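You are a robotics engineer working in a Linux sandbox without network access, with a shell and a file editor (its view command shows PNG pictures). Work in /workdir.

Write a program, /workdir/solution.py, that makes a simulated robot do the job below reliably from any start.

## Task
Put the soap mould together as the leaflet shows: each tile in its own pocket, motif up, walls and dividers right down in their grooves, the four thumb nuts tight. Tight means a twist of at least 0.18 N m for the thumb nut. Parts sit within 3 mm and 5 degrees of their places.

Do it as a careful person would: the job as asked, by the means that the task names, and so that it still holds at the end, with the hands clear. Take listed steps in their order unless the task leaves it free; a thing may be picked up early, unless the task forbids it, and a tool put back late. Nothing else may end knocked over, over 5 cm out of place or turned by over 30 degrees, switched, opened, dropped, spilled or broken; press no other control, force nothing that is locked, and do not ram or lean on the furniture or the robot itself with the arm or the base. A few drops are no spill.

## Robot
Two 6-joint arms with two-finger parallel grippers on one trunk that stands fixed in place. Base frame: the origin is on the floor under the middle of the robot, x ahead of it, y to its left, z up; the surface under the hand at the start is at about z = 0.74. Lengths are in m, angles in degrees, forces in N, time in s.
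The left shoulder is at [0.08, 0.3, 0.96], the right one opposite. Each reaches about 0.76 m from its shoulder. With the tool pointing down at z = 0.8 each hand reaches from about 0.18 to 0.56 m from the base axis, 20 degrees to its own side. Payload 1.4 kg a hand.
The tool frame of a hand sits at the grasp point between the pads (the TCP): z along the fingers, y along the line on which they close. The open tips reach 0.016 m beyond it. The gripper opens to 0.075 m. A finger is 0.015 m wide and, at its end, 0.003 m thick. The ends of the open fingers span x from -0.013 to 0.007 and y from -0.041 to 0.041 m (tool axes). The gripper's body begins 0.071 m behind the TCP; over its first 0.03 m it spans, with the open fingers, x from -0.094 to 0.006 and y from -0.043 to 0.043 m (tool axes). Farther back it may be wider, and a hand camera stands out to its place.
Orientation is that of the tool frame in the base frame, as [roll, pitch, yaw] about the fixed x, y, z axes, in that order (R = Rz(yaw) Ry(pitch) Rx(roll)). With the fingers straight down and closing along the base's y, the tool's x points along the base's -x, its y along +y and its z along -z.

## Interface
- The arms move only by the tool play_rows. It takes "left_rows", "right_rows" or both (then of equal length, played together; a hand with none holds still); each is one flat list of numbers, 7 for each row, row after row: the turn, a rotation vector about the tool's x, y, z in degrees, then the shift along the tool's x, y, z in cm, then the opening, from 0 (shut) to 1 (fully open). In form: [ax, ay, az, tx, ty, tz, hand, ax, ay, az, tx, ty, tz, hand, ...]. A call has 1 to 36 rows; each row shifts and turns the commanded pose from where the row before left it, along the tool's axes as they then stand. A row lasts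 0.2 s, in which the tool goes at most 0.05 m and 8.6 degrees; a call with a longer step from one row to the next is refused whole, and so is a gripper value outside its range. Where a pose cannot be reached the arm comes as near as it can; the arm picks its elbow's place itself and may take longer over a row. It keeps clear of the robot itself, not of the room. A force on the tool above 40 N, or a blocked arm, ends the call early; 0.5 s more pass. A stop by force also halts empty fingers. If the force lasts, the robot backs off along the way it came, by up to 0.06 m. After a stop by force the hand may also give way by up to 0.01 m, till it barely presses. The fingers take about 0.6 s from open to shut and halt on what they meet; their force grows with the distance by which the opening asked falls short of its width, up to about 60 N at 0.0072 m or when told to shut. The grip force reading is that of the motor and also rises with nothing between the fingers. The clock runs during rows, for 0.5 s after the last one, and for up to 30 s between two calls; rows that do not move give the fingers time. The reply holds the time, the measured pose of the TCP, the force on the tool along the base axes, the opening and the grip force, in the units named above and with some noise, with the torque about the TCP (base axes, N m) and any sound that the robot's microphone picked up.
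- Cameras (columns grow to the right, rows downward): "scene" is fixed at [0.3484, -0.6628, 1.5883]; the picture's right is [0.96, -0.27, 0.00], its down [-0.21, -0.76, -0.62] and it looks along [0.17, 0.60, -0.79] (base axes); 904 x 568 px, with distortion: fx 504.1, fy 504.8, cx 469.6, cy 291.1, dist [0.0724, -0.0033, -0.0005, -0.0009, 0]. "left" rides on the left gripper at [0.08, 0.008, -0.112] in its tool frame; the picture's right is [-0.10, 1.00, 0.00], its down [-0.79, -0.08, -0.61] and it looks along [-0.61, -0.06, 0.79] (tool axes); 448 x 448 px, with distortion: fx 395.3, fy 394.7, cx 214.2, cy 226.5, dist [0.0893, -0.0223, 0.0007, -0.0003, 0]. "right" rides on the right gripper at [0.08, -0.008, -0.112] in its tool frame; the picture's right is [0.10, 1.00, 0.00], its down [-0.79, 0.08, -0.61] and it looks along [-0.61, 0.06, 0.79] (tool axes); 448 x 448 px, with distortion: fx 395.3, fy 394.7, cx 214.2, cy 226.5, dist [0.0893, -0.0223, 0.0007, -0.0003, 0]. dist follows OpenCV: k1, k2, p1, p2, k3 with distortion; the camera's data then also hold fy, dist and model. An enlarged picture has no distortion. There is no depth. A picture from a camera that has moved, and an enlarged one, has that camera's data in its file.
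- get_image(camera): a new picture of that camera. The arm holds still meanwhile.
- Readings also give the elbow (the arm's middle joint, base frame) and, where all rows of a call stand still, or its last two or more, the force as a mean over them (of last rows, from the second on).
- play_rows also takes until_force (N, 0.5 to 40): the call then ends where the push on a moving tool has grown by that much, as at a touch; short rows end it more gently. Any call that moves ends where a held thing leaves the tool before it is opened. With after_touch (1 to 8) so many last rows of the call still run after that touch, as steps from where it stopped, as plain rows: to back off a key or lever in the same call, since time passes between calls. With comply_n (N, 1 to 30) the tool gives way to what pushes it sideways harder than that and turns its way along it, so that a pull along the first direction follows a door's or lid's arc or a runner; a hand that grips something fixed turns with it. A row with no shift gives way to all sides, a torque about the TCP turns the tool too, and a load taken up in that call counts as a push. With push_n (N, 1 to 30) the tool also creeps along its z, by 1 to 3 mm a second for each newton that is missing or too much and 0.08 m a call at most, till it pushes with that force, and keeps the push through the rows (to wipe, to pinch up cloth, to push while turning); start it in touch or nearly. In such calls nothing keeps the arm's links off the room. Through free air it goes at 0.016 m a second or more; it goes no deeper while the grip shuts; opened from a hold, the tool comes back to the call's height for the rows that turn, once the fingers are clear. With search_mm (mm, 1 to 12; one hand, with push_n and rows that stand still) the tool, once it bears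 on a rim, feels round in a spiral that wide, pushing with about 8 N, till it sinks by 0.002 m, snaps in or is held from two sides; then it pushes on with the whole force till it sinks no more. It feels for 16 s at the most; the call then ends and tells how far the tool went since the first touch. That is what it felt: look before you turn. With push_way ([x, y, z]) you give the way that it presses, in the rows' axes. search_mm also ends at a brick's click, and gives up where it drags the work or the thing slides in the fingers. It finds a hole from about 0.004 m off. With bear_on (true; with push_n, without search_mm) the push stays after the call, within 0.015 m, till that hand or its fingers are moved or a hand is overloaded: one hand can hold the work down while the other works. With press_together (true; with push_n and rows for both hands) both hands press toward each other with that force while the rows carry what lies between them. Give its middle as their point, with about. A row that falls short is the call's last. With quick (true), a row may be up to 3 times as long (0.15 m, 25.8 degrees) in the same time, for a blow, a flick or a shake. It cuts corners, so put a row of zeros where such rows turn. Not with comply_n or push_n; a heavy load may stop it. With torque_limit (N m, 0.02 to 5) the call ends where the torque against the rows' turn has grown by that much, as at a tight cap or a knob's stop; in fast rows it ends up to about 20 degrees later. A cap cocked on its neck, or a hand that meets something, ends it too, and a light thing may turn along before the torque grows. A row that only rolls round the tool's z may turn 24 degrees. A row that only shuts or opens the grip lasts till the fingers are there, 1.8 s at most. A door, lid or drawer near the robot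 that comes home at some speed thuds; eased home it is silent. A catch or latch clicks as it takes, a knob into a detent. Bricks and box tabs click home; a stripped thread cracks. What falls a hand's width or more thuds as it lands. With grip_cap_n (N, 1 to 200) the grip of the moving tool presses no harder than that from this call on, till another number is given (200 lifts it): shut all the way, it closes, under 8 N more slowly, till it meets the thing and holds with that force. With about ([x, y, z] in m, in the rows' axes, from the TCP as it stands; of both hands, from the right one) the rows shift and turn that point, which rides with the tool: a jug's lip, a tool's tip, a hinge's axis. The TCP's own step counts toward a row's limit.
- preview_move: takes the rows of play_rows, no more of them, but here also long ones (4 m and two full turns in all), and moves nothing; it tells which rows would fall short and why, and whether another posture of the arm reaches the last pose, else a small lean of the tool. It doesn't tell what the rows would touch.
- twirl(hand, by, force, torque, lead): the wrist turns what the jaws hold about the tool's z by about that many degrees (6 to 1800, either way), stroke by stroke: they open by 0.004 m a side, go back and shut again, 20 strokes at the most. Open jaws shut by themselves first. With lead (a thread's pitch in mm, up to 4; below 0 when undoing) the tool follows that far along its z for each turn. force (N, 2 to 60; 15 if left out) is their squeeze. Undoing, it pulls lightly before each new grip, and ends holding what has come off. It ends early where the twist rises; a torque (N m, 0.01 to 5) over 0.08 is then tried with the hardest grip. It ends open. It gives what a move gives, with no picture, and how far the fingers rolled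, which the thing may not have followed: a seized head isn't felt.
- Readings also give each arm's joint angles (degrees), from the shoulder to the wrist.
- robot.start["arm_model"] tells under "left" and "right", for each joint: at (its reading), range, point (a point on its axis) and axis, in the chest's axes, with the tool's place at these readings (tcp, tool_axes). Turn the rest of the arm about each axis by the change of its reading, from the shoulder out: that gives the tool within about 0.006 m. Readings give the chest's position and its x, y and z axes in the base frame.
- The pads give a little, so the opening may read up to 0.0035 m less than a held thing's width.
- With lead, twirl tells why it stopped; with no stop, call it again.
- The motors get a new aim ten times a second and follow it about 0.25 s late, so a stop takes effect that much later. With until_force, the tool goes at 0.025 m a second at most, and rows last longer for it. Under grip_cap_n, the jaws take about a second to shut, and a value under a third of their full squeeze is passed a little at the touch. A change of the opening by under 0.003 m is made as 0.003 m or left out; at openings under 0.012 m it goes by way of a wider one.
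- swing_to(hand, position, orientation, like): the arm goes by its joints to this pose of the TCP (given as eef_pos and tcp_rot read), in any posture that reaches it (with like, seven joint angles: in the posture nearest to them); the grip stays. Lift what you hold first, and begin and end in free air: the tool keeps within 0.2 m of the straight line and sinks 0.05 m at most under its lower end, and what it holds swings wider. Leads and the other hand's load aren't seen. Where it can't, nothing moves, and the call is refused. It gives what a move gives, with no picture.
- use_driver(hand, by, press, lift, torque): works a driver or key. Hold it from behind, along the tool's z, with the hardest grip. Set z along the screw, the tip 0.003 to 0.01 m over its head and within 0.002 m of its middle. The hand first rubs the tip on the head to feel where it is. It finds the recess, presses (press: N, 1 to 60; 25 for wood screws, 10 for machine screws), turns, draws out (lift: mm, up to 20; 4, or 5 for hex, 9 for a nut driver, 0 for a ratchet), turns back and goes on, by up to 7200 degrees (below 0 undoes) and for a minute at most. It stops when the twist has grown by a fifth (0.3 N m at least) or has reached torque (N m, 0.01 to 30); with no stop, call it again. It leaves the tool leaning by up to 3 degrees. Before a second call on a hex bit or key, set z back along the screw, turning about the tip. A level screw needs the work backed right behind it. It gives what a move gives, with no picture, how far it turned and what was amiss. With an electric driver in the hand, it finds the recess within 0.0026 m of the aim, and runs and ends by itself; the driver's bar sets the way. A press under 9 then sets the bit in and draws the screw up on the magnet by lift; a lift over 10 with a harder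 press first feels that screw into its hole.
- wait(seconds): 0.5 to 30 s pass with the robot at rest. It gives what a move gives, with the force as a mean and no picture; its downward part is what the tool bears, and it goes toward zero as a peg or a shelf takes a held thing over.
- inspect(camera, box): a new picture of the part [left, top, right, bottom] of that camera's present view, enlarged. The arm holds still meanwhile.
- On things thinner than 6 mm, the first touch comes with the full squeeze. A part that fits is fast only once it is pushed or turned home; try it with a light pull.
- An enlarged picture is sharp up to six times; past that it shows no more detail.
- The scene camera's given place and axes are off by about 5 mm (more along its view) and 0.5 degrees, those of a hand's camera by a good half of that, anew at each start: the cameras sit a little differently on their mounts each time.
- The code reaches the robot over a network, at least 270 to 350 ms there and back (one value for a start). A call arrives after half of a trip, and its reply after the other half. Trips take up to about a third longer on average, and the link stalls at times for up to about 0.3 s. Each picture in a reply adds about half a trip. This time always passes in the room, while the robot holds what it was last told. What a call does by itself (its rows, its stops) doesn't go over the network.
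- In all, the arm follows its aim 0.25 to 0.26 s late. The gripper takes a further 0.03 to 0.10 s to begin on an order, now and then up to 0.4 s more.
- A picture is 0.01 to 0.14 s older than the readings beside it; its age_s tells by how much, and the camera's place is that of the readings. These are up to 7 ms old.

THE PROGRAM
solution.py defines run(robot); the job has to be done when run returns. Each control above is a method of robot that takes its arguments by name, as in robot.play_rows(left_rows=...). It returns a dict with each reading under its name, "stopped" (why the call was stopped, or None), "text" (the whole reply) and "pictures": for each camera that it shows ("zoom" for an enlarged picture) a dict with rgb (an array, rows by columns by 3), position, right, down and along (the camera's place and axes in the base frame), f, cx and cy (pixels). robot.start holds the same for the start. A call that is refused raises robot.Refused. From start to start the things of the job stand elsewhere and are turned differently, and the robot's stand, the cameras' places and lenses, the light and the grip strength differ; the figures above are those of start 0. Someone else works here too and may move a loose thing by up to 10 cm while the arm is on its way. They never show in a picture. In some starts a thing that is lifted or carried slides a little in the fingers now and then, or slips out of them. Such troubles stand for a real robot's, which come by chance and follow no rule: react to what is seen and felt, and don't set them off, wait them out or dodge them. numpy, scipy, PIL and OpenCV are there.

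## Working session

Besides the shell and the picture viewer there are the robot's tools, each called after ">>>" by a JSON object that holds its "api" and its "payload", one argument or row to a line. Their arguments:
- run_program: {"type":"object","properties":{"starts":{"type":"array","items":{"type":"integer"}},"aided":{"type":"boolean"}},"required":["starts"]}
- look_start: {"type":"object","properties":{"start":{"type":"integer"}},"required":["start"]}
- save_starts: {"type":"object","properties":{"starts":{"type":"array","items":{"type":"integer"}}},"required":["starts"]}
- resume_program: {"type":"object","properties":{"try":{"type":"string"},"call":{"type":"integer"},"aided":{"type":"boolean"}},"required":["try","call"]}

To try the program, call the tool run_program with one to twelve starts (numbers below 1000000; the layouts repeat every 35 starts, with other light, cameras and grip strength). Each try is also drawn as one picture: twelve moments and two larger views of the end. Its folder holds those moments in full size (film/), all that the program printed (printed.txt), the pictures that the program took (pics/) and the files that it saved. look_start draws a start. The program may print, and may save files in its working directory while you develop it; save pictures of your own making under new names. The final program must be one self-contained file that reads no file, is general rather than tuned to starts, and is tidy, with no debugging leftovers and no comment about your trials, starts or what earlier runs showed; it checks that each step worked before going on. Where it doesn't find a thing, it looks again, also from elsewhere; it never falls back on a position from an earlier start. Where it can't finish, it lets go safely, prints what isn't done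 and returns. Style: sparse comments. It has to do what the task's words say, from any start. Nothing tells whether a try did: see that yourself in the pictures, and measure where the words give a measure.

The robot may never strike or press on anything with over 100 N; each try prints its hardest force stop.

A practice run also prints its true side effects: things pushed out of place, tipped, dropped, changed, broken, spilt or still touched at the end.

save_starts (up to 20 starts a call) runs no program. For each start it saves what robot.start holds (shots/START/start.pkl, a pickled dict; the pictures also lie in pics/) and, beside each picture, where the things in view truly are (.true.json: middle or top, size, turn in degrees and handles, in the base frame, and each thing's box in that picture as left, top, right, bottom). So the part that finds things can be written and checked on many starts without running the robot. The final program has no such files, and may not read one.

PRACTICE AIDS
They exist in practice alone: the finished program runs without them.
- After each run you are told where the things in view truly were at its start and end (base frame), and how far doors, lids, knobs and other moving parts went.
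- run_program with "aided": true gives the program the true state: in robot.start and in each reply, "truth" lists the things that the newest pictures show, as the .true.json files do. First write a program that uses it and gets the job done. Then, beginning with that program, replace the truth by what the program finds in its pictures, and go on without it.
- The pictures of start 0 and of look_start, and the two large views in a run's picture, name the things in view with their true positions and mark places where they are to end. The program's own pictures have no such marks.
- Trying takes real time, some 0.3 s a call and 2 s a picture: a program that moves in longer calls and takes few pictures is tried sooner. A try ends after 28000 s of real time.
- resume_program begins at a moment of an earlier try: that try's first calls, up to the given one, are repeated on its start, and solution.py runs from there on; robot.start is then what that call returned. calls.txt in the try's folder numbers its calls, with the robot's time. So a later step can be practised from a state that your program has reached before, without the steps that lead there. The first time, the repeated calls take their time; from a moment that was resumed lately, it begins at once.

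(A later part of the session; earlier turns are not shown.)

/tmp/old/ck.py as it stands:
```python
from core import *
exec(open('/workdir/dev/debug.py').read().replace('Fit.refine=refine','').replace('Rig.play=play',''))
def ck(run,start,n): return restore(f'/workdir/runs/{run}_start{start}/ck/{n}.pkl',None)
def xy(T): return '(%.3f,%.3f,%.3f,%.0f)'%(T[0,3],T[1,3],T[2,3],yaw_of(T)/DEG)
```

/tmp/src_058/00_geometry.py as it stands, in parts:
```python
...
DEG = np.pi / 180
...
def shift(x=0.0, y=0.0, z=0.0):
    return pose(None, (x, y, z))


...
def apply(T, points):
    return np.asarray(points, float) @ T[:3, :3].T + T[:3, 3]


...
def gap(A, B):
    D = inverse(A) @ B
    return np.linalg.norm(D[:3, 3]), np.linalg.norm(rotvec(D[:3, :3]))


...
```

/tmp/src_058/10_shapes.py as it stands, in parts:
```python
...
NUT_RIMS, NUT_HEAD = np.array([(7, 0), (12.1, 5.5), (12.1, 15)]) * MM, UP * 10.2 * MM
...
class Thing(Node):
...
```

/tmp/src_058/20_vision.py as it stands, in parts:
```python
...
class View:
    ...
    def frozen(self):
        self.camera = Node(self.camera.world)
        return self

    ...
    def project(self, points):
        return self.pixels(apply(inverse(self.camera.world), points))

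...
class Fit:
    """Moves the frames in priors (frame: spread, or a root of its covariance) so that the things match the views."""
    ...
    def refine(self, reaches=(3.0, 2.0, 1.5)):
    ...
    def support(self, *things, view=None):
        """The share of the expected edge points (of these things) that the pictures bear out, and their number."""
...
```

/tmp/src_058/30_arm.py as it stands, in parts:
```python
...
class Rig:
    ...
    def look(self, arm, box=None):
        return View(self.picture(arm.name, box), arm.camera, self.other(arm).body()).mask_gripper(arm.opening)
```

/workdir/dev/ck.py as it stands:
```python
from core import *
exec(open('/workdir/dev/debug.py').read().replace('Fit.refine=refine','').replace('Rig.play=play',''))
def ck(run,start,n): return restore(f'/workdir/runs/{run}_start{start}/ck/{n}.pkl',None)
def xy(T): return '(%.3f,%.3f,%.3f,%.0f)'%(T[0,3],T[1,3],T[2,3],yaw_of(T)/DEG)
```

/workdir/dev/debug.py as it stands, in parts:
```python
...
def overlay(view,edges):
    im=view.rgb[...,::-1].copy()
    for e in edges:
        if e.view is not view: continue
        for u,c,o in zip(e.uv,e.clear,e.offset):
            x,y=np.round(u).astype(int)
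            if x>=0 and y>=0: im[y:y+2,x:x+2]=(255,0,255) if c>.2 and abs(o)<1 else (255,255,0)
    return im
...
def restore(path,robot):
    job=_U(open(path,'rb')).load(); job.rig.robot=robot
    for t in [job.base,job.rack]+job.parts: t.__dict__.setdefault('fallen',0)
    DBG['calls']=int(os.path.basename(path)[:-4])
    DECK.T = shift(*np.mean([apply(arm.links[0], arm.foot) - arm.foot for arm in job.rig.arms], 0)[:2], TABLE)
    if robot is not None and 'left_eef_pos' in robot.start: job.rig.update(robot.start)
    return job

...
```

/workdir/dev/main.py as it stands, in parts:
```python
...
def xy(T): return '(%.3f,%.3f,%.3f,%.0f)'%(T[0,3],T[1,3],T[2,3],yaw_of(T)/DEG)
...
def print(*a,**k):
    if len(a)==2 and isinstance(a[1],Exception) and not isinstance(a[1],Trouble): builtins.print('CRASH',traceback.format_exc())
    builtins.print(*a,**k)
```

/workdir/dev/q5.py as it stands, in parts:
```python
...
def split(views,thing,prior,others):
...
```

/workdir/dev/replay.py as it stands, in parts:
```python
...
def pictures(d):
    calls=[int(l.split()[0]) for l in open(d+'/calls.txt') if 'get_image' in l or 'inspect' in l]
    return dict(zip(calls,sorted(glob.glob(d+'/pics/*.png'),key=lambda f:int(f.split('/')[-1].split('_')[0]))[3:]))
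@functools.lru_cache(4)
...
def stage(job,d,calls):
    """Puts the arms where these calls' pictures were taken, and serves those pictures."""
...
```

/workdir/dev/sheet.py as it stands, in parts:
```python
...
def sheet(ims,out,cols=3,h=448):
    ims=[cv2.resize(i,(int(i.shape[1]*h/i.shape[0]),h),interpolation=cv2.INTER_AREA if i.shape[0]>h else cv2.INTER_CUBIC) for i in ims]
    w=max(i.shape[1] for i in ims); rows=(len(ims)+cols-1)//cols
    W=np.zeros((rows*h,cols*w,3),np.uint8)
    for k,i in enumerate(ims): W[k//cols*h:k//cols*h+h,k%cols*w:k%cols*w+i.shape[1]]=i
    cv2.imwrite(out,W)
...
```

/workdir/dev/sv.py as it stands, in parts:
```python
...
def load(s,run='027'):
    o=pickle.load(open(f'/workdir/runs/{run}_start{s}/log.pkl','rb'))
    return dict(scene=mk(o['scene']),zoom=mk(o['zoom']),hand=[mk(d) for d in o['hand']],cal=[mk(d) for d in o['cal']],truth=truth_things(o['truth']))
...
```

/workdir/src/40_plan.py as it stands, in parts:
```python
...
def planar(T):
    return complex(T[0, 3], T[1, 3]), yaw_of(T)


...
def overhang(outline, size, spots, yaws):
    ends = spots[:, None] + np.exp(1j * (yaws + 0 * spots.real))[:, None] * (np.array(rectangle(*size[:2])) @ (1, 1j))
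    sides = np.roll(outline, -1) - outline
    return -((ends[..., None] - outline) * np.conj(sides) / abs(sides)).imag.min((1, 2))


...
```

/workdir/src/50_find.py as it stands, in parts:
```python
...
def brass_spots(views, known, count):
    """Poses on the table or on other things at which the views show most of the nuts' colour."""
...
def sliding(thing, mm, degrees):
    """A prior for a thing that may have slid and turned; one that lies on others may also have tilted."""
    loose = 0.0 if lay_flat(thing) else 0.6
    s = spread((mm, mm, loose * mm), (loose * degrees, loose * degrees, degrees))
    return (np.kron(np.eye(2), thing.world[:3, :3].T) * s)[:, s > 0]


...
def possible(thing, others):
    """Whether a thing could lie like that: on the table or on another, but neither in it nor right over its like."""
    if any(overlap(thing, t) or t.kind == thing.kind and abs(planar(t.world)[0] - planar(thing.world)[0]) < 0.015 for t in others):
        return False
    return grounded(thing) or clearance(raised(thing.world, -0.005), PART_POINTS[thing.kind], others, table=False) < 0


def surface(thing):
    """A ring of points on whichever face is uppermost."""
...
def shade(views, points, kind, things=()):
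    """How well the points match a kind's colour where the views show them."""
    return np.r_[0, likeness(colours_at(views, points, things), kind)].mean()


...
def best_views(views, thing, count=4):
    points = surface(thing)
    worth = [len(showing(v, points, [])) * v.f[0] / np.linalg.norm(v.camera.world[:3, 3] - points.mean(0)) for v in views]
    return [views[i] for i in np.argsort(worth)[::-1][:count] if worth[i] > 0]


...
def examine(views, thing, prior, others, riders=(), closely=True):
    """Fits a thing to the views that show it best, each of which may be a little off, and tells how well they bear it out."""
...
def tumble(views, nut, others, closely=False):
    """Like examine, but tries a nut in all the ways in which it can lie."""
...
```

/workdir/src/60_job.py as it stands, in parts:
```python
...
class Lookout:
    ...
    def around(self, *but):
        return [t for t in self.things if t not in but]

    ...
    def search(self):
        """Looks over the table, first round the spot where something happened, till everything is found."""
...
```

View /workdir/runs/060_start237/fits/1157_sight.jpg

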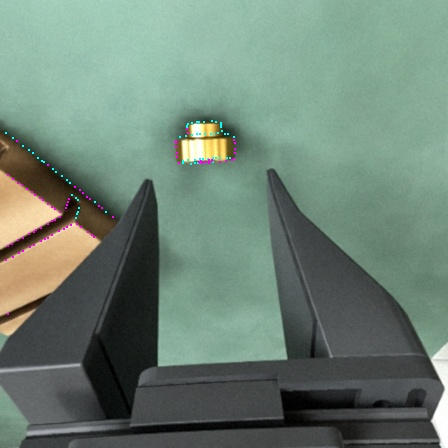

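```bash
cd /workdir && cat src/20_vision.py && grep -n -i 'nut' src/10_shapes.py && cat dev/core.py && ls runs/060_start237/ck | sort -n | tr '\n' ' '; head -5 runs/060_start237/calls.txt; ls runs/060_start237/pics | head
```

```text
# ---------------------------------------------------------------- fitting shapes to pictures

# Sections of a finger: height, back and front along the tool's x, and thickness, in mm.
FINGER = np.array([(15.5, -5, 6.5, 2.4), (8, -12, 6.5, 3.8), (0, -20, 6.5, 5.3), (-13, -33, 6.5, 8), (-22, -44, 6.5, 12),
                   (-37, -66, 6.5, 19), (-47, -96, 6.5, 26), (-60, -96, 6.5, 28)]) * MM
DIRECTIONS = 12


def corners(box):
    return np.array(list(itertools.product(*box)))


class View:
    """A picture, the frame of the camera that took it, and what hides the scene in it."""

    def __init__(self, picture, camera, screens=(), doubt=spread(1.3, 0.22)):
        self.rgb, self.camera, self.screens = picture['rgb'], camera, [DECK, *screens]
        self.f = np.array([picture['f'], picture.get('fy', picture['f'])])
        self.centre = np.array([picture['cx'], picture['cy']])
        self.dist = picture.get('dist')
        self.size = np.array(self.rgb.shape[1::-1])
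        self.free = np.ones(self.rgb.shape[:2], np.uint8)
        tone = cv2.GaussianBlur(100 * np.log(self.rgb + np.float32(60)), (0, 0), 0.8)
        self.slopes = [cv2.Sobel(tone, cv2.CV_32F, *d, scale=16).astype(np.int16) for d in ((1, 0), (0, 1))]
        self.doubt = doubt

    def frozen(self):
        self.camera = Node(self.camera.world)
        return self

    def pixels(self, X):
        x = X[..., :2] / np.maximum(X[..., 2:], 1e-3)
        if self.dist is not None:
            k1, k2, p1, p2 = self.dist[:4]
            r = np.minimum((x * x).sum(-1, keepdims=True), 2.0)
            x = x * (1 + k1 * r + k2 * r * r + 2 * x @ np.array([[p2], [p1]])) + r * (p2, p1)
        return x * self.f + self.centre

    def project(self, points):
        return self.pixels(apply(inverse(self.camera.world), points))

    def rays(self, uv):
        X = np.concatenate([(uv - self.centre) / self.f, 0 * uv[..., :1] + 1], -1)
        for _ in range(4):
            X[..., :2] += (uv - self.pixels(X)) / self.f
        return X @ self.camera.world[:3, :3].T

    def on_plane(self, uv, height):
        rays, eye = self.rays(uv), self.camera.world[:3, 3]
        return eye[:2] + rays[..., :2] * (height - eye[2]) / np.minimum(rays[..., 2:], -1e-3)

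    def nearest(self, uv):
        """The rows and columns of the pixels nearest to these points."""
        return tuple(np.moveaxis(np.clip(np.round(uv), 0, self.size - 1).astype(int), -1, 0)[::-1])

    def inside(self, uv, border=3):
        return ((uv > border) & (uv < self.size - 1 - border)).all(-1) & (self.free[self.nearest(uv)] > 0)

    def lines(self):
        """The ends of the picture's straight edges."""
        finder = cv2.createLineSegmentDetector(cv2.LSD_REFINE_STD)
        found = [finder.detect(cv2.sqrt(self.rgb[..., c] * np.float32(255)).astype(np.uint8))[0] for c in (0, 1)]
        ends = np.vstack([np.zeros((0, 1, 4))] + [f for f in found if f is not None]).reshape(-1, 2, 2)
        return ends[self.inside(ends.mean(1)) & (np.linalg.norm(ends[:, 0] - ends[:, 1], axis=1) > 12)]

    def trace(self, chains, blur):
        """How much of an edge the picture shows along each chain of points, and the share of the chain that is in view."""
        uv = self.project(chains)
        seen, way, (v, u) = self.inside(uv[:, :-1]), np.diff(uv, axis=1), self.nearest(uv[:, :-1])
        layer = np.round(np.arctan2(way[..., 0], -way[..., 1]) / np.pi * DIRECTIONS).astype(int) % DIRECTIONS
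        return (self.edge_maps(blur)[layer, v + 1, u + 1] * seen).mean(1) / 50, seen.mean(1)

    def mask_gripper(self, opening, margin=1.2 * MM):
        hulls = [corners([(-0.096, -0.001), (-0.06, 0.06), (-0.085, -0.059)])]
        for side in (1, -1):
            rings = [[(x, side * (opening / 2 + y), z) for x in (back, front) for y in (0, thick)]
                     for z, back, front, thick in FINGER]
            hulls += [np.array(a + b) for a, b in zip(rings, rings[1:])]
        for hull in hulls:
            uv = self.pixels(apply(inverse(self.camera.T), hull))
            cv2.fillConvexPoly(self.free, cv2.convexHull(np.clip(uv, -9999, 9999).astype(np.int32)), 0)
        size = 2 * int(margin / 0.14 * self.f[0]) + 3
        self.free = cv2.erode(self.free, np.ones((size, size), np.uint8))
        return self

    @functools.lru_cache(maxsize=14)
    def edge_maps(self, blur):
        """How much of an edge there is near each pixel (in hundredths), for each direction, less the local average."""
        gx, gy = (g / np.float32(128) for g in self.slopes)
        xx, yy, xy = (np.einsum('ijk,ijk->ij', a, b) for a, b in ((gx, gx), (gy, gy), (gx, gy)))
        strength = np.sqrt(xx + yy)
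        bins = (np.arctan2(2 * xy, xx - yy) * (DIRECTIONS / 2 / np.pi)) % DIRECTIONS
        ridge = np.maximum(strength - cv2.blur(strength, (7, 7)), 0)
        ridge *= self.free / (ridge + 1.5) * (100 * math.hypot(blur, 0.8))
        maps = np.zeros((DIRECTIONS, *(self.size[::-1] + 2)), np.int16)
        for k in range(DIRECTIONS):
            layer = ridge * np.clip(abs(abs(bins - k) - DIRECTIONS / 2) - (DIRECTIONS / 2 - 1.4), 0, 1)
            maps[k, 1:-1, 1:-1] = cv2.GaussianBlur(layer, (0, 0), blur) - cv2.blur(layer, (25, 25))
        return np.clip(maps, -127, 127).astype(np.int8)


class Edges:
    """The points on some things' edges that a view should show."""

    def __init__(self, view, things, others, spacing):
        self.view = view
        eye, to_camera = view.camera.world[:3, 3], inverse(view.camera.world)
        solids = [(inverse(t.world), t.shape) for t in {*things, *others, *view.screens}]
        rows, owner = [np.zeros((0, 7))], []
        for k, thing in enumerate(things):
            W = thing.world
            local_eye = apply(inverse(W), eye)
            S = thing.shape.samples(local_eye)
            X = apply(to_camera @ W, S[:, :3])
            sight = unit(local_eye - S[:, :3])
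            scale = view.f[0] / np.maximum(X[:, 2], 1e-3)
            across = np.cross(S[:, 3:6], sight)
            along = np.linalg.norm(across, axis=1) * scale
            facing = np.c_[(S[:, 6:9] * sight).sum(1), (S[:, 9:12] * sight).sum(1)]
            keep = (X[:, 2] > 0.03) & (S[:, 16] < S[:, 17] * along / spacing) & (S[:, 15] * along > 1.2)
            keep &= (facing.max(1) > -0.1) & view.inside(view.pixels(X))
            S, facing, scale = S[keep], facing[keep], scale[keep]
            faint = ((facing > 0) & (facing * S[:, 12:14] * scale[:, None] < 3) & (S[:, 12:14] < 0.09)).any(1)
            faint |= (facing.min(1) > 0) & ('divider' in thing.kind)
            probe = apply(W, S[:, :3] + 0.25 * MM * (S[:, 6:9] + S[:, 9:12]))
            seen = probe[:, 2] > TABLE - 0.02
            for to_local, solid in solids:
                local, origin = apply(to_local, probe), apply(to_local, eye)
                near = np.flatnonzero(seen & blocked(origin, local, solid.hull))
                seen[near[blocked(origin, local[near], solid.boxes)]] = False
            weight = S[:, 14] * np.where(faint, 0.25, 1)
            rows.append(np.c_[S[:, :6], weight][seen])
            owner += [k] * int(seen.sum())
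        rows = np.vstack(rows)
        self.things, self.owner = things, np.array(owner, int)
        self.local, self.tangent, self.weight = rows[:, :3], rows[:, 3:6], rows[:, 6]

    def locate(self, priors):
        """Their pixels, their normals in the picture, and how the pixels move with the free frames."""
        view, C = self.view, self.view.camera.world
        W = np.array([t.world for t in self.things])[self.owner]
        X = np.einsum('nij,nj->ni', W[:, :3, :3], self.local) + W[:, :3, 3]
        Xc = apply(inverse(C), X)
        self.uv = view.pixels(Xc)
        lens = np.zeros((len(X), 2, 3))
        lens[:, 0, 0] = lens[:, 1, 1] = 1
        lens[:, :, 2] = -Xc[:, :2] / Xc[:, 2:]
        lens = (lens * (view.f[0] / Xc[:, 2, None, None])) @ C[:3, :3].T
        t = unit(np.einsum('nij,njk,nk->ni', lens, W[:, :3, :3], self.tangent))
        self.normal = np.c_[-t[:, 1], t[:, 0]]
        blocks = []
        for node, root in priors.items():
            sign = np.array([node in t.chain() for t in self.things])[self.owner] - 1.0 * (node in view.camera.chain())
            N = node.world
            motion = np.concatenate([lens, np.cross((X - N[:3, 3])[:, None], lens)], 2)
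            blocks.append(sign[:, None, None] * (motion @ (np.kron(np.eye(2), N[:3, :3]) @ root)))
        self.jacobian = np.concatenate(blocks, 2) if blocks else np.zeros((len(X), 2, 0))
        return self

    def score(self, steps, blur):
        maps = self.view.edge_maps(blur)
        pick = slice(None, None, 1 + len(self.uv) * len(steps) // 1000000)
        layer = np.round(np.arctan2(self.normal[pick, 1], self.normal[pick, 0]) / np.pi * DIRECTIONS).astype(int)
        J, steps = self.jacobian[pick].astype(np.float32), steps.astype(np.float32)
        u, v = (np.clip(self.uv[pick, i, None].astype(np.float32) + 1.5 + J[:, i] @ steps.T, 0, self.view.size[i] + 1)
                .astype(np.int32) for i in (0, 1))
        return (self.weight[pick] * pick.step / 100).astype(np.float32) @ maps[layer[:, None] % DIRECTIONS, v, u]

    def measure(self, reach):
        """The offset of the picture's edge from each point along its normal, and how clear that edge is."""
        s = np.arange(-reach - 1, reach + 1.1, 0.5)
        grid = (self.uv[:, None] + self.normal[:, None] * s[:, None]).astype(np.float32)
        gx, gy = (cv2.remap(g, grid[..., 0], grid[..., 1], cv2.INTER_CUBIC) / 128 for g in self.view.slopes)
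        nx, ny = self.normal.T[:, :, None, None]
        across, along = (np.linalg.norm(g, axis=2) for g in (gx * nx + gy * ny, gy * nx - gx * ny))
        a, b, c = across[:, :-2], across[:, 1:-1], across[:, 2:]
        clear = np.clip(b - 1.5 * along[:, 1:-1] - 0.5 * across.min(1, keepdims=True), 0, None)
        clear = clear / (clear + 2.5) * ((b >= a) & (b > c))
        i = np.arange(len(b)), (clear * np.exp(-0.5 * (s[1:-1] / reach) ** 2 * 2)).argmax(1)
        self.offset = s[1:-1][i[1]] + 0.25 * np.clip((a[i] - c[i]) / np.minimum(a[i] - 2 * b[i] + c[i], -1e-6), -2, 2)
        self.clear = clear[i] * self.view.inside(self.uv + self.normal * self.offset[:, None], 2)
        return self


class Fit:
    """Moves the frames in priors (frame: spread, or a root of its covariance) so that the things match the views."""

    def __init__(self, views, things, priors, others=(), spacing=5.0):
        self.views, self.things, self.others, self.spacing = views, list(things), list(others), spacing
        self.priors = {n: np.diag(p)[:, p > 0] if p.ndim == 1 else p for n, p in priors.items()}
        ends = np.cumsum([0] + [p.shape[1] for p in self.priors.values()])
        self.slices = {n: slice(a, b) for n, a, b in zip(self.priors, ends, ends[1:])}
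        self.start = {n: n.T.copy() for n in self.priors}
        self.x = np.zeros(ends[-1])
        self.covariance = np.eye(len(self.x))
        self.edges = []

    def put(self, x):
        self.x = x
        for node, root in self.priors.items():
            node.T = self.start[node] @ from_twist(root @ x[self.slices[node]])

    def undo(self):
        self.put(0 * self.x)

    def collect(self, things=None, views=None):
        edges = [Edges(view, things or self.things, self.things + self.others, self.spacing) for view in views or self.views]
        self.edges = [e for e in edges if len(e.owner)]

    def search(self, nodes=None, things=None, count=4000):
        """Tries poses from all over the prior, and closes in on the best of them."""
        nodes = nodes or list(self.priors)
        self.collect(things, [view for view in self.views if {*nodes} & {*view.camera.chain()}] if len(nodes) == 1 else None)
        if not self.edges:
            return self
        free = np.zeros(len(self.x), bool)
        for node in nodes:
            free[self.slices[node]] = True
        J = np.vstack([e.locate(self.priors).jacobian.reshape(-1, len(free)) for e in self.edges])[:, free]
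        power, axes = np.linalg.eigh(2 * J.T @ J / len(J))
        reach = np.sqrt(np.maximum(power, 1e-9))
        tries = RNG.normal(size=(count, free.sum())) * 1.2 @ axes.T - self.x[free]
        tries[0] = 0
        for blur, keep in ((4.0, 60), (4.0, 40), (2.0, 25), (2.0, 15), (1.0, 8), (1.0, 1))[2 * (reach.max() < 5):]:
            steps = np.zeros((len(tries), len(free)))
            steps[:, free] = tries
            value = sum(e.score(steps, blur) for e in self.edges) - 0.5 * ((self.x + steps) ** 2).sum(1)
            best, open_ = [], np.ones(len(tries), bool)
            while open_.any() and len(best) < keep:
                best.append(tries[np.where(open_, value, -np.inf).argmax()])
                open_ &= np.linalg.norm((tries - best[-1]) @ axes * reach, axis=1) > 0.5 * blur
            jitter = RNG.normal(size=(len(best), 1500 // len(best), free.sum())) * np.minimum(0.45 * blur / reach, 0.6)
            jitter[:, 0] = 0
            tries = (np.array(best)[:, None] + jitter @ axes.T).reshape(-1, free.sum())
        x = self.x.copy()
        x[free] += best[0]
        self.put(x)
        return self

    def refine(self, reaches=(3.0, 2.0, 1.5)):
        self.collect()
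        for reach in reaches if self.edges else ():
            J = np.vstack([np.einsum('ni,nik->nk', e.locate(self.priors).normal, e.jacobian) for e in self.edges])
            offset = np.concatenate([e.measure(reach).offset for e in self.edges])
            trust = np.concatenate([e.weight * e.clear for e in self.edges]) / 0.6 ** 2
            step = np.zeros(len(self.x))
            for _ in range(4):
                w = trust / (1 + ((offset - J @ step) / (0.35 * reach)) ** 2) ** 2
                H = J.T @ (J * w[:, None]) + np.eye(len(step))
                step = np.linalg.solve(H, J.T @ (w * offset) - self.x)
            self.covariance = np.linalg.inv(H)
            self.put(self.x + step)
        for e in self.edges:
            e.locate({}).measure(1.5)
        return self

    def support(self, *things, view=None):
        """The share of the expected edge points (of these things) that the pictures bear out, and their number."""
        found = total = 0.0
        for e in [e for e in self.edges if view in (None, e.view)]:
            w = e.weight * np.array([not things or t in things for t in e.things])[e.owner]
            found += w @ (np.minimum(e.clear / 0.4, 1) * np.exp(-0.5 * (e.offset / 0.8) ** 2))
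            total += w.sum()
        return found / max(total, 1e-9), total

    def error(self, node):
        root, s = self.priors[node], self.slices[node]
        return root @ self.covariance[s, s] @ root.T


97:NUT_RIMS, NUT_HEAD = np.array([(7, 0), (12.1, 5.5), (12.1, 15)]) * MM, UP * 10.2 * MM
125:def nut_shape():
156:    'nut': nut_shape(),
import sys,pickle,time,glob,json; sys.path.insert(0,'/workdir/dev')
for _f in sorted(glob.glob('/workdir/src/*.py')): exec(compile(open(_f).read(),_f,'exec'))
from sheet import sheet
np.set_printoptions(precision=3,suppress=True,linewidth=170)
def overlay(view,edges,k=1):
    im=view.rgb[...,::-1].copy(); im[view.free==0]=im[view.free==0]//2+np.uint8([40,0,0])
    im=cv2.resize(im,None,fx=k,fy=k,interpolation=cv2.INTER_CUBIC)
    for e in edges:
        if e.view is not view or not len(e.owner): continue
        if not hasattr(e,'clear'): e.locate({}).measure(1.5)
        for u,c,o in zip(e.uv,e.clear,e.offset):
            x,y=np.round((u+.5)*k-.5).astype(int)
            im[max(y,0):max(y+2,0),max(x,0):max(x+2,0)]=(255,0,255) if c>.2 and abs(o)<1 else (255,255,0)
    return im
def truth_things(truth,rack=True):
    out=[]
    for t in truth:
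        n=t['name']; kind={'mould base':'base','clamp bar':'bar','thumb nut':'nut'}.get(n,'tile' if 'tile' in n else n)
        out.append(Thing(kind,flat(*t['centre'][:2],t['foot_top_z'][0],(t['yaw']+90*(kind=='tile'))*DEG),n.split()[0] if kind=='tile' else kind))
    D=[t for t in out if 'divider' in t.kind]
    if rack and len(D)==3:
        T=D[0].T.copy(); T[:3,3]=np.mean([d.T[:3,3] for d in D],0)-(0,0,.006); out.append(Thing('rack',T))
    return out
def tw(T): return to_twist(T)*[1e3,1e3,1e3,57.3,57.3,57.3]
128.pkl 153.pkl 263.pkl 274.pkl 284.pkl 301.pkl 312.pkl 326.pkl 336.pkl 350.pkl 361.pkl 378.pkl 386.pkl 400.pkl 410.pkl 427.pkl 438.pkl 459.pkl 470.pkl 493.pkl 504.pkl 527.pkl 539.pkl 562.pkl 574.pkl 597.pkl 617.pkl 639.pkl 659.pkl 674.pkl 684.pkl 710.pkl 721.pkl 741.pkl 751.pkl 762.pkl 782.pkl 793.pkl 807.pkl 830.pkl 852.pkl 918.pkl 925.pkl 942.pkl 1061.pkl 1069.pkl 1087.pkl 1155.pkl 1206.pkl 1216.pkl 1 0.9 s play_rows
2 1.3 s get_image
3 2.7 s play_rows
4 3.0 s get_image
5 5.5 s play_rows
1000_left.json
1000_left.png
1003_right.json
1003_right.png
1004_left.json
1004_left.png
1007_right.json
1007_right.png
1012_right.json
1012_right.png
```

```bash
cd /workdir && sed -n 60,187p src/10_shapes.py; grep -n 'def nut_rest' -A14 src/*.py; grep -n 'def stance' -A22 src/*.py; ls runs/060_start237/pics | sort -n | head -12; ls runs/060_start237/pics/*.png | wc -l; grep -c -E 'get_image|inspect' runs/060_start237/calls.txt;  sed -n 126,140p runs/060_start237/calls.txt
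```

```text
                rows.append(row)
        return np.vstack(rows)


def rectangle(width, depth, x=0.0, y=0.0):
    return [(x + i * width / 2, y + j * depth / 2) for i, j in ((-1, -1), (1, -1), (1, 1), (-1, 1))]


def notched(length, low, high, notches):
    """A rectangle's outline with notches (middle, width, depth) in its upper side, and the rectangles that fill it."""
    outline, fill, right = [(-length / 2, low), (length / 2, low), (length / 2, high)], [], length / 2
    for middle, width, depth in sorted(notches, reverse=True):
        a, b = middle + width / 2, middle - width / 2
        outline += [(a, high), (a, high - depth), (b, high - depth), (b, high)]
        fill += [(a, right, low, high), (b, a, low, high - depth)]
        right = b
    return outline + [(-length / 2, high)], fill + [(-length / 2, right, low, high)]


def block(x, y, z):
    return Shape((x, y, z), [(-x / 2, x / 2, -y / 2, y / 2, 0, z)]).prism(rectangle(x, y), 0, z)


def wall(length, thickness, grooves):
    outline, fill = notched(length, -thickness / 2, thickness / 2, grooves)
    return Shape((length, thickness, 50), [f + (0, 50) for f in fill]).prism(outline, 0, 50)


def divider(length, slots, from_above):
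    outline, fill = notched(length, 0 if from_above else -50, 50 if from_above else 0, [(s, 6.4, 25) for s in slots])
    boxes = [(a, b, -2.5, 2.5) + ((c, d) if from_above else (-d, -c)) for a, b, c, d in fill]
    axes = np.array([[1, 0, 0], [0, 0, 1 if from_above else -1], [0, 1, 0]], float)
    return Shape((length, 5, 50), boxes).prism(outline, -2.5, 2.5, axes, lower=1.0)


FEET, PLATE, POCKET_DEPTH, STUD_TOP = 3.6, 20, 5.4, 91
RACK_SLOTS = (-0.04, 0, 0.04)
NUT_RIMS, NUT_HEAD = np.array([(7, 0), (12.1, 5.5), (12.1, 15)]) * MM, UP * 10.2 * MM
STUDS = [(x, y) for y in (83.5, -83.5) for x in (-104, 104)]
POCKETS = {'pink': (-57, 38.5), 'yellow': (0, 38.5), 'teal': (57, 38.5),
           'purple': (-57, -38.5), 'orange': (0, -38.5), 'blue': (57, -38.5)}


def base_shape():
    floor = PLATE - POCKET_DEPTH
    boxes = [(-130, 130, -100, 100, 0, floor)]
    boxes += [(a, b, -100, 100, floor, PLATE) for a, b in ((-130, -82.8), (-31.2, -25.8), (25.8, 31.2), (82.8, 130))]
    boxes += [(-130, 130, a, b, floor, PLATE) for a, b in ((-100, -74.3), (-2.7, 2.7), (74.3, 100))]
    boxes += [(x - 2.5, x + 2.5, y - 2.5, y + 2.5, PLATE, STUD_TOP - 1) for x, y in STUDS]
    shape = Shape((260, 200, PLATE), boxes).prism(rectangle(260, 200), FEET, PLATE, lower=0.6)
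    for x, y in POCKETS.values():
        shape.prism(rectangle(51.6, 71.6, x, y), floor, PLATE, hollow=True, lower=0.3)
    for x, y in STUDS:
        shape.rod(x, y, 2.9, PLATE + 2, STUD_TOP - 1.5).ring(x, y, STUD_TOP, 2.0, weight=0.4)
    for a, b in (((-45, -100), (-45, -93.8)), ((-45, -93.8), (45, -93.8)), ((45, -93.8), (45, -100))):
        shape.edge((*a, PLATE), (*b, PLATE), UP, UP, 99, 99)
    return shape


def rack_shape():
    outline, fill = notched(110, 0, 20, [(y / MM, 6.4, 14) for y in RACK_SLOTS])
    axes = np.array([[0, 1, 0], [0, 0, 1], [1, 0, 0]], float)
    return Shape((120, 110, 20), [(-60, 60) + f for f in fill]).prism(outline, -60, 60, axes, lower=1.0)


def nut_shape():
    discs = [(-r * c, r * c, -r * s, r * s, low, high) for r, low, high in ((12.1, 5.5, 15), (7, 0, 5.5))
             for c, s in ((0.97, 0.24), (0.83, 0.56), (0.56, 0.83), (0.24, 0.97))]
    shape = Shape((24, 24, 15), discs).ring(0, 0, 15, 11.8, side=1).ring(0, 0, 15, 3.25, weight=1.5)
    shape.ring(0, 0, 5.5, 12.1, side=1, weight=0.6, face=-UP).ring(0, 0, 0, 7, side=1, weight=0.5, face=-UP)
    return shape.rod(0, 0, 12.2, 6, 14).rod(0, 0, 7.1, 0.5, 5)


def open_fingers_shape():
    """The outline of the open fingers as a hand's camera sees it, in the tool's frame."""
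    outline = np.array([(6.4, 14.6, -29.6), (6.4, 11.4, -21.6), (6.4, 7.8, -13.6), (6.4, 6.2, -5.6), (6.4, 4.8, 2.4),
                        (6.4, 3.4, 10.4), (6.4, 2.7, 14.4), (6.4, 0, 14.4), (0.4, 0, 14.7), (-4.6, 0, 14.5),
                        (-8.6, 0, 10.2), (-13.6, 0, 4.9), (-21.6, 0, -5.6), (-31.6, 0, -21.8)]) + (0, 37.5, 0)
    shape, facing = Shape((0, 0, 0), [0] * 6), np.array([0.6, 0, -0.8])
    for points in (outline, outline * (1, -1, 1)):
            shape.edge(a, b, facing, facing, 99, 99)
    shape.points[:, 15] = 1
    return shape


SHAPES = {
    'fingers': open_fingers_shape(),
    'base': base_shape(),
    'tile': block(70, 50, 14),
    'long wall': wall(244, 18, [(-89, 13.2, 5), (-28.5, 6.2, 4), (28.5, 6.2, 4), (89, 13.2, 5)])
    .ring(-104, 0, 50, 3.5).ring(104, 0, 50, 3.5),
    'end wall': wall(157, 12, [(0, 6.2, 4)]),
    'long divider': divider(172, (-28.5, 28.5), True),
    'cross divider': divider(155, (0,), False),
    'bar': block(196, 34, 10).ring(-83.5, 0, 10, 4.1).ring(83.5, 0, 10, 4.1),
    'nut': nut_shape(),
    'rack': rack_shape(),
    'deck': Shape((0, 0, 0), [(-200, 176, -465, 465, 50, 126), (-20, 120, 235, 365, 126, 330), (-20, 120, -365, -235, 126, 330)]),
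    'upper arm': Shape((0, 0, 0), [(-30, 70, -55, 55, -50, 310)]),
    'forearm': Shape((0, 0, 0), [(-85, 75, -60, 60, 215, 340), (-85, 10, -50, 50, 340, 550)]),
    'wrist': Shape((0, 0, 0), [(-85, 5, -50, 50, 470, 625), (-145, -85, -36, 36, 545, 620)]),
    'hand': Shape((0, 0, 0), [(-86, -2, -42, 42, -210, -100), (-97, 8, -55, 55, -100, -55), (0, 100, -22, 22, -142, -106)]),
    'finger': Shape((0, 0, 0), [(-13, 8, 0, 5, 7, 17), (-23, 8, 0, 7, -3, 7), (-35, 8, 0, 9, -13, -3), (-46, 8, 0, 13, -23, -13),
                                (-67, 8, 0, 20, -37, -23), (-97, 8, 0, 28, -55, -37)]),
}


class Thing(Node):
    def __init__(self, kind, T, name=None, parent=None):
        super().__init__(T, parent)
        self.kind, self.name, self.shape = kind, name or kind, SHAPES[kind]
        self.tint = self.handled = self.fallen = 0


DECK = Thing('deck', shift(z=TABLE))


def blocked(eye, points, boxes):
    """Which of the sight lines from the eye to the points pass through a box."""
    way = points - eye
    way = np.where(abs(way) < 1e-9, 1e-9, way)
    t = (boxes[None] - eye[None, None, :, None]) / way[:, None, :, None]
    enter = np.minimum(t[..., 0], t[..., 1]).max(2)
    leave = np.maximum(t[..., 0], t[..., 1]).min(2)
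    return ((enter < leave) & (enter < 1) & (leave > 0)).any(1)


src/40_plan.py:211:def nut_rest(incline):
src/40_plan.py-212-    """A nut's pose over the origin when its axis leans by this angle."""
src/40_plan.py-213-    T = pose(turn((incline, 0, 0)))
src/40_plan.py-214-    return inverse(stance(Thing('nut', T))[0]) @ T
src/40_plan.py-215-
src/40_plan.py-216-
src/40_plan.py-217-def stance(thing):
src/40_plan.py-218-    """The frame under the middle of a thing as it lies, and its size in that frame."""
src/40_plan.py-219-    W, size = thing.world, thing.shape.size
src/40_plan.py-220-    if thing.kind == 'nut':
src/40_plan.py-221-        heights = W[2, 3] + W[2, 2] * NUT_RIMS[:, 1] + np.outer((-1, 1), NUT_RIMS[:, 0]) * np.hypot(*W[2, :2])
src/40_plan.py-222-        return flat(*apply(W, NUT_HEAD)[:2], heights.min(), yaw_of(W)), np.r_[size[:2], np.ptp(heights)]
src/40_plan.py-223-    up = 1 if abs(W[2, 1]) > abs(W[2, 2]) * (2.1 if 'divider' in thing.kind else 1) else 2
src/40_plan.py-224-    z = W[:3, up] * np.sign(W[2, up])
src/40_plan.py-225-    return pose(np.c_[W[:3, 0], np.cross(z, W[:3, 0]), z], apply(W, UP * size[2] / 2) - z * size[up] / 2), size[[0, 3 - up, up]]
src/40_plan.py:217:def stance(thing):
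src/40_plan.py-218-    """The frame under the middle of a thing as it lies, and its size in that frame."""
src/40_plan.py-219-    W, size = thing.world, thing.shape.size
src/40_plan.py-220-    if thing.kind == 'nut':
src/40_plan.py-221-        heights = W[2, 3] + W[2, 2] * NUT_RIMS[:, 1] + np.outer((-1, 1), NUT_RIMS[:, 0]) * np.hypot(*W[2, :2])
src/40_plan.py-222-        return flat(*apply(W, NUT_HEAD)[:2], heights.min(), yaw_of(W)), np.r_[size[:2], np.ptp(heights)]
src/40_plan.py-223-    up = 1 if abs(W[2, 1]) > abs(W[2, 2]) * (2.1 if 'divider' in thing.kind else 1) else 2
src/40_plan.py-224-    z = W[:3, up] * np.sign(W[2, up])
src/40_plan.py-225-    return pose(np.c_[W[:3, 0], np.cross(z, W[:3, 0]), z], apply(W, UP * size[2] / 2) - z * size[up] / 2), size[[0, 3 - up, up]]
src/40_plan.py-226-
src/40_plan.py-227-
src/40_plan.py-228-def upright(thing):
src/40_plan.py-229-    return thing.world[2, 2] > (0.43 if 'divider' in thing.kind else 0.71)
src/40_plan.py-230-
src/40_plan.py-231-
src/40_plan.py-232-def propped(thing):
src/40_plan.py-233-    """Whether a plate stands on its edge and leans on something."""
src/40_plan.py-234-    return thing.parent is None and not grounded(thing) and stance(thing)[1][2] > 0.03
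src/40_plan.py-235-
src/40_plan.py-236-
src/40_plan.py-237-@functools.lru_cache(maxsize=None)
src/40_plan.py-238-def grasps_of(kind, height, fallen):
src/40_plan.py-239-    """Poses of the tool in the frame under a part, and how bad each is."""
157_left.json
157_left.png
160_left.json
160_left.png
162_left.json
162_left.png
166_left.json
166_left.png
171_right.json
171_right.png
174_left.json
174_left.png
399
444
126 312.8 s get_image
127 314.7 s play_rows
128 315.1 s get_image
129 321.5 s play_rows
130 321.9 s get_image
131 323.3 s play_rows
132 323.6 s get_image
133 325.6 s play_rows
134 328.5 s play_rows
135 330.0 s play_rows
136 330.3 s get_image
137 332.1 s play_rows
138 337.6 s play_rows
139 343.4 s play_rows
140 343.7 s get_image
```

```bash
cd /workdir && python - <<'E'
import re
s=open('dev/replay.py').read()
s=s.replace("""    return dict(zip(calls,sorted(glob.glob(d+'/pics/*.png'),key=lambda f:int(f.split('/')[-1].split('_')[0]))[3:]))""",
"""    files=[f for f in sorted(glob.glob(d+'/pics/*.png'),key=lambda f:int(f.split('/')[-1].split('_')[0])) if not f.split('/')[-1].startswith('000')]
    return dict(zip(calls[len(calls)-len(files):],files))""")
open('dev/replay.py','w').write(s)
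E
awk '$1>128' runs/060_start237/calls.txt | grep -c -E 'get_image|inspect'; df -h . | tail -1; for d in runs/04[8-9]* runs/05* runs/06*; do n=$(ls $d/pics 2>/dev/null | wc -l); grep -H -E 'lose nut|> scrutinise nut|stand_up' $d/printed.txt 2>/dev/null | sed -e 's/printed.txt://' -e 's/runs.//' | awk '{k=$0; sub(/ [0-9]+s\]/,"",k); if(!(k in s)){s[k]=1; print k}}' | cut -c1-100 | head -12; done
```

```text
398
/dev/vda        252G   17G   65G  20% /
048_start152/[1134 > lose nut(0.526,-0.096,0.826,-38)
048_start152/[1141 > scrutinise nut(0.538,-0.074,0.823,-0)
048_start153/[686 > lose nut(0.312,-0.149,0.770,0)
048_start153/[1161 > scrutinise nut(0.845,-0.199,0.745,91)
048_start153/[1161 > lose nut(0.853,-0.199,0.740,91)
048_start153/[1209 > scrutinise nut(0.431,0.039,0.780,-177)
048_start153/[1219 > stand_up nut(0.426,0.045,0.772,94)
048_start155/[963 > lose nut(0.519,0.063,0.826,-18)
048_start155/[973 > scrutinise nut(0.672,0.100,0.755,0)
048_start155/[1121 > stand_up nut(0.673,0.100,0.755,-0)
048_start155/[1133 > lose nut(0.547,0.156,0.790,10)
048_start155/[1140 > scrutinise nut(0.572,0.149,0.740,-0)
048_start156/[111 > lose nut(0.311,-0.215,0.740,0)
048_start156/[195 > scrutinise nut(0.346,-0.432,0.740,-40)
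048_start159/[1102 > lose nut(0.548,-0.112,0.826,15)
048_start159/[1111 > scrutinise nut(0.535,-0.112,0.833,-0)
048_start159/[1121 > stand_up nut(0.534,-0.111,0.833,-0)
048_start159/[1139 > lose nut(0.415,-0.225,0.755,12)
048_start159/[1145 > scrutinise nut(0.419,-0.224,0.740,-0)
048_start159/[1155 > stand_up nut(0.416,-0.225,0.755,-0)
048_start159/[1170 > lose nut(0.388,-0.304,0.755,-5)
048_start159/[1176 > scrutinise nut(0.390,-0.290,0.740,0)
051_start165/[77 > lose nut(0.380,-0.055,0.770,1)
051_start165/[131 > lose nut(0.532,-0.462,0.745,-88)
051_start165/[156 > scrutinise nut(0.538,-0.462,0.740,-0)
052_start202/[128 > lose nut(0.350,0.170,0.740,14)
052_start202/[155 > scrutinise nut(0.348,0.170,0.740,0)
052_start205/[955 > lose nut(0.282,0.122,0.859,-6)
052_start209/[731 > lose nut(0.537,0.105,0.827,-5)
052_start209/[740 > scrutinise nut(0.395,0.186,0.755,-0)
052_start209/[971 > stand_up nut(0.392,0.186,0.755,-0)
052_start209/[988 > lose nut(0.477,0.217,0.757,-44)
052_start209/[994 > scrutinise nut(0.421,0.092,0.825,174)
052_start209/[1004 > lose nut(0.418,0.088,0.817,175)
052_start209/[1011 > scrutinise nut(0.475,0.223,0.752,45)
052_start209/[1020 > stand_up nut(0.471,0.220,0.752,50)
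052_start209/[1033 > lose nut(0.443,0.300,0.752,2)
052_start209/[1039 > scrutinise nut(0.444,0.299,0.752,4)
052_start209/[1048 > stand_up nut(0.444,0.300,0.752,3)
055_start215/[898 > lose nut(0.528,0.067,0.826,-18)
055_start215/[907 > scrutinise nut(0.438,0.154,0.740,0)
055_start216/[138 > lose nut(0.305,-0.470,0.768,42)
055_start216/[174 > scrutinise nut(0.302,-0.420,0.745,-173)
055_start216/[1043 > stand_up nut(0.301,-0.420,0.745,-170)
058_start230/[845 > lose nut(0.546,-0.083,0.826,33)
058_start236/[234 > lose nut(0.452,-0.176,0.740,-0)
058_start236/[241 > scrutinise nut(0.483,-0.254,0.740,-0)
058_start236/[670 > lose nut(0.600,-0.381,0.755,-2)
058_start236/[677 > scrutinise nut(0.573,-0.402,0.745,144)
058_start236/[707 > lose nut(0.522,0.096,0.826,9)
058_start236/[770 > lose nut(0.533,-0.256,0.754,-0)
058_start236/[808 > scrutinise nut(0.489,-0.005,0.774,89)
058_start236/[817 > lose nut(0.490,-0.002,0.771,89)
058_start236/[871 > scrutinise nut(0.456,-0.003,0.780,-91)
058_start236/[881 > scrutinise nut(0.499,-0.245,0.740,-0)
058_start236/[891 > stand_up nut(0.428,0.001,0.780,88)
058_start236/[893 > lose nut(0.428,0.001,0.780,88)
058_start237/[86 > lose nut(0.461,0.075,0.822,1)
058_start237/[128 > lose nut(0.487,0.063,0.752,166)
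058_start237/[144 > scrutinise nut(0.481,0.074,0.752,126)
060_start237/[136 > lose nut(0.446,0.076,0.752,126)
060_start237/[170 > lose nut(0.525,0.429,0.745,97)
060_start237/[207 > lose nut(0.521,-0.109,0.772,165)
060_start237/[617 > scrutinise nut(0.524,0.426,0.745,101)
060_start237/[1155 > stand_up nut(0.525,0.427,0.745,97)
060_start237/[1157 > lose nut(0.525,0.427,0.745,97)
060_start237/[1206 > scrutinise nut(0.459,-0.001,0.780,92)
060_start237/[1216 > stand_up nut(0.481,-0.002,0.779,-85)
```

```bash
cd /workdir && cat > dev/q50.py <<'E'
from replay import *
def views_of(job,d,a,b):
    out=[]
    for n in [c for c in pictures(d) if a<c<=b]:
        f=pictures(d)[n]
        if 'scene' in f: continue
        if 'zoom' in f:
            prev=max(c for c in pictures(d) if c<n); cam=pictures(d)[prev][:-4].split('_')[-1]
            arm,=stage(job,d,[prev]); p=json.load(open(f[:-3]+'json')); p['rgb']=cv2.imread(f)[...,::-1].copy()
            job.rig.picture=lambda cam,box=None: p
            v=job.rig.look(arm,[0,0,1,1]).frozen()
        else:
            arm,=stage(job,d,[n]); v=job.rig.look(arm).frozen()
        v.call=n; v.zoom='zoom' in f; out.append(v)
    return out
def last_ck(d,n): return restore(max((f for f in glob.glob(d+'/ck/*.pkl') if int(f.split('/')[-1][:-4])<=n),key=lambda f:int(f.split('/')[-1][:-4])),None)
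if __name__=='__main__':
    d='/workdir/runs/060_start237'
    for a,b in ((170,203),(209,263),(1158,1206)):
        job=last_ck(d,a); V=views_of(job,d,a,b)
        nut=min((t for t in job.parts if t.kind=='nut'),key=lambda t:gap(t.world,shift(.525,.427,.745))[0] if a>1000 else gap(t.world,shift(.47,.07,.745))[0])
        known=job.around(nut)
        for k in (3,6,10,16,22):
            views=V[:k][-20:]
            poses=brass_spots(views,known,3)
            for T in poses:
                t=Thing('nut',T); val=tumble(views,t,known)
                v2=examine(views,t,sliding(t,1.5,1),known)
                print(a,k,xy(T),'->',xy(t.T),'incl %.0f'%(np.arccos(t.T[2,2])/DEG),'%.2f %.2f'%(val,v2),'col %.2f'%shade(best_views(views,t),surface(t),'nut',known),len(best_views(views,t)),possible(t,known),'%.3f'%overhang(job.outline,(0,0),np.array([planar(t.world)[0]]),0))
E
cd dev && time python q50.py; grep -n 'def look' -A14 ../src/30_arm.py
```

```text
170 3 (0.428,0.447,0.756,0) -> (0.429,0.448,0.755,-0) incl 0 0.57 0.74 col 0.85 3 False -0.011
170 3 (0.527,0.432,0.740,0) -> (0.524,0.427,0.745,105) incl 48 0.40 0.39 col 0.46 3 True -0.028
170 3 (0.381,0.387,0.788,0) -> (0.386,0.384,0.801,-89) incl 90 0.42 0.48 col 0.14 2 True -0.060
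170 6 (0.428,0.447,0.756,0) -> (0.428,0.449,0.753,0) incl 0 0.67 0.76 col 0.80 4 False -0.010
170 6 (0.527,0.432,0.740,0) -> (0.539,0.426,0.745,-113) incl 48 0.39 0.40 col 0.41 4 True -0.028
170 6 (0.384,0.247,0.788,0) -> (0.378,0.246,0.800,90) incl 94 0.57 0.53 col 0.14 3 True -0.070
170 10 (0.428,0.447,0.756,0) -> (0.428,0.449,0.753,0) incl 0 0.67 0.76 col 0.75 4 False -0.010
170 10 (0.527,0.432,0.740,0) -> (0.523,0.429,0.745,89) incl 48 0.40 0.40 col 0.50 4 True -0.025
170 10 (1.030,0.384,0.740,0) -> (1.025,0.393,0.752,30) incl 90 0.27 0.27 col 0.37 1 True 0.350
170 16 (0.428,0.447,0.756,0) -> (0.428,0.449,0.753,0) incl 0 0.67 0.76 col 0.75 4 False -0.010
170 16 (0.527,0.432,0.740,0) -> (0.523,0.429,0.745,89) incl 48 0.39 0.41 col 0.50 4 True -0.025
170 16 (0.611,0.024,0.752,0) -> (0.604,0.029,0.757,60) incl 47 0.29 0.29 col 0.39 3 False -0.121
170 22 (0.428,0.447,0.756,0) -> (0.428,0.449,0.753,0) incl 0 0.66 0.77 col 0.75 4 False -0.010
170 22 (0.527,0.432,0.740,0) -> (0.539,0.427,0.745,-112) incl 48 0.39 0.39 col 0.41 4 True -0.027
170 22 (0.611,0.024,0.752,0) -> (0.604,0.029,0.757,60) incl 47 0.30 0.30 col 0.39 3 False -0.120
209 3 (0.815,-0.117,0.740,0) -> (0.818,-0.107,0.752,1) incl 90 0.61 0.57 col 0.24 1 True 0.077
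209 3 (0.809,-0.189,0.740,0) -> (0.812,-0.198,0.752,173) incl 90 0.53 0.52 col 0.21 1 True 0.061
209 3 (0.853,-0.236,0.740,0) -> (0.849,-0.242,0.745,150) incl 48 0.05 0.05 col 0.38 1 True 0.094
209 6 (0.374,-0.275,0.752,0) -> (0.374,-0.278,0.752,-0) incl 0 0.49 0.68 col 0.30 2 False -0.075
209 6 (0.815,-0.117,0.740,0) -> (0.816,-0.125,0.752,177) incl 90 0.57 0.51 col 0.17 1 True 0.073
209 6 (0.809,-0.189,0.740,0) -> (0.812,-0.198,0.752,174) incl 90 0.53 0.52 col 0.21 1 True 0.061
209 10 (0.902,-0.157,0.740,0) -> (0.901,-0.165,0.752,176) incl 90 0.61 0.61 col 0.61 1 True 0.154
209 10 (0.311,-0.116,0.752,0) -> (0.311,-0.119,0.750,0) incl 0 0.65 0.82 col 0.44 4 False -0.015
209 10 (0.374,-0.275,0.752,0) -> (0.374,-0.281,0.751,0) incl 0 0.52 0.63 col 0.31 4 False -0.074
209 16 (0.311,-0.116,0.752,0) -> (0.316,-0.124,0.756,-117) incl 45 0.57 0.56 col 0.66 4 False -0.020
209 16 (0.368,-0.274,0.752,0) -> (0.371,-0.283,0.765,0) incl 180 0.52 0.51 col 0.67 4 False -0.071
209 16 (0.902,-0.157,0.740,0) -> (0.901,-0.165,0.752,176) incl 90 0.45 0.47 col 0.58 2 True 0.154
209 22 (0.306,-0.118,0.752,0) -> (0.308,-0.121,0.765,0) incl 180 0.61 0.62 col 0.93 4 False -0.013
209 22 (0.368,-0.274,0.752,0) -> (0.371,-0.282,0.766,-0) incl 180 0.46 0.52 col 0.66 4 False -0.072
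209 22 (1.022,-0.250,0.740,0) -> (1.023,-0.250,0.740,-0) incl 0 0.50 0.49 col 0.40 3 True 0.265
1158 3 (0.528,0.432,0.740,0) -> (0.525,0.425,0.745,105) incl 48 0.44 0.45 col 0.52 3 True -0.029
1158 3 (0.585,0.360,0.756,0) -> (0.590,0.365,0.768,-56) incl 93 0.41 0.42 col 0.49 3 False -0.061
1158 3 (0.573,0.336,0.756,0) -> (0.567,0.334,0.768,125) incl 88 0.38 0.42 col 0.37 3 False -0.098
1158 6 (0.528,0.432,0.740,0) -> (0.523,0.426,0.745,93) incl 48 0.45 0.44 col 0.51 4 True -0.028
1158 6 (0.585,0.360,0.756,0) -> (0.589,0.365,0.768,-56) incl 93 0.42 0.42 col 0.55 4 False -0.061
1158 6 (0.558,0.337,0.756,0) -> (0.543,0.332,0.768,128) incl 86 0.29 0.30 col 0.40 4 False -0.119
1158 10 (0.468,0.027,0.812,0) -> (0.468,0.035,0.817,4) incl 51 0.50 0.52 col 0.82 1 True -0.169
1158 10 (0.528,0.432,0.740,0) -> (0.531,0.428,0.755,-0) incl 180 0.46 0.48 col 0.53 4 True -0.026
1158 10 (0.503,-0.005,0.768,0) -> (0.502,0.003,0.773,4) incl 51 0.66 0.66 col 0.75 1 True -0.204
1158 16 (0.482,0.010,0.768,0) -> (0.482,0.019,0.773,-4) incl 50 0.28 0.28 col 0.79 4 True -0.184
1158 16 (0.503,-0.005,0.768,0) -> (0.501,-0.004,0.776,94) incl 52 0.43 0.44 col 0.77 4 True -0.203
1158 16 (0.528,0.432,0.740,0) -> (0.525,0.426,0.745,102) incl 48 0.46 0.47 col 0.50 4 True -0.029
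1158 22 (0.514,-0.004,0.768,0) -> (0.509,-0.004,0.773,94) incl 52 0.46 0.43 col 0.77 4 True -0.211
1158 22 (0.482,0.010,0.768,0) -> (0.468,0.010,0.772,90) incl 53 0.37 0.39 col 0.73 4 False -0.170
1158 22 (0.478,-0.009,0.768,0) -> (0.469,-0.010,0.773,94) incl 56 0.52 0.51 col 0.65 4 False -0.172
279:    def look(self, arm, box=None):
280-        return View(self.picture(arm.name, box), arm.camera, self.other(arm).body()).mask_gripper(arm.opening)
281-
282-/workdir/dev/q50.py:29: DeprecationWarning: Conversion of an array with ndim > 0 to a scalar is deprecated, and will error in future. Ensure you extract a single element from your array before performing this operation. (Deprecated NumPy 1.25.)
  print(a,k,xy(T),'->',xy(t.T),'incl %.0f'%(np.arccos(t.T[2,2])/DEG),'%.2f %.2f'%(val,v2),'col %.2f'%shade(best_views(views,t),surface(t),'nut',known),len(best_views(views,t)),possible(t,known),'%.3f'%overhang(job.outline,(0,0),np.array([planar(t.world)[0]]),0))

real	1m13.689s
user	1m47.984s
sys	0m0.128s
```

```bash
cd /workdir && cat > dev/q51.py <<'E'
from q50 import *
d='/workdir/runs/060_start237'
job=last_ck(d,617); V=[v for v in views_of(job,d,617,627) if v.zoom]
nut=min((t for t in job.parts if t.kind=='nut'),key=lambda t:gap(t.world,shift(.525,.427,.745))[0])
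known=job.around(nut)
print(tumble(V,nut,known,True),xy(nut.T),np.arccos(nut.T[2,2])/DEG)
ims=[]
fit=Fit(V,[nut],{nut:sliding(nut,1,2),**{v.camera:v.doubt for v in V}},known,spacing=4)
fit.search([nut],count=800)
for v in V: fit.search([v.camera],count=500)
fit.refine((4,3,2,1.5)); print(fit.support())
for v in V:
    im=overlay(v,fit.edges,1); c=v.project(apply(nut.world,NUT_HEAD)); r=int(v.f[0]*0.025/gap(v.camera.world,nut.world)[0])
    print(v.size,v.f,r)
    ims+=[cv2.resize(cv2.getRectSubPix(i,(2*r,2*r),tuple(c)),(400,400),interpolation=cv2.INTER_CUBIC) for i in (v.rgb[...,::-1].copy(),im)]
sheet(ims[::2]+ims[1::2],'/workdir/pics/s.png',3,400)
E
cd dev && python q51.py
```

```text
0.4740366489377655 (0.523,0.427,0.745,97) 48.0
(np.float64(0.48248150308786886), np.float64(275.0))Traceback (most recent call last):
  File "/workdir/dev/q51.py", line 13, in <module>
    im=overlay(v,fit.edges,1); c=v.project(apply(nut.world,NUT_HEAD)); r=int(v.f[0]*0.025/gap(v.camera.world,nut.world)[0])
TypeError: overlay() takes 2 positional arguments but 3 were given
```

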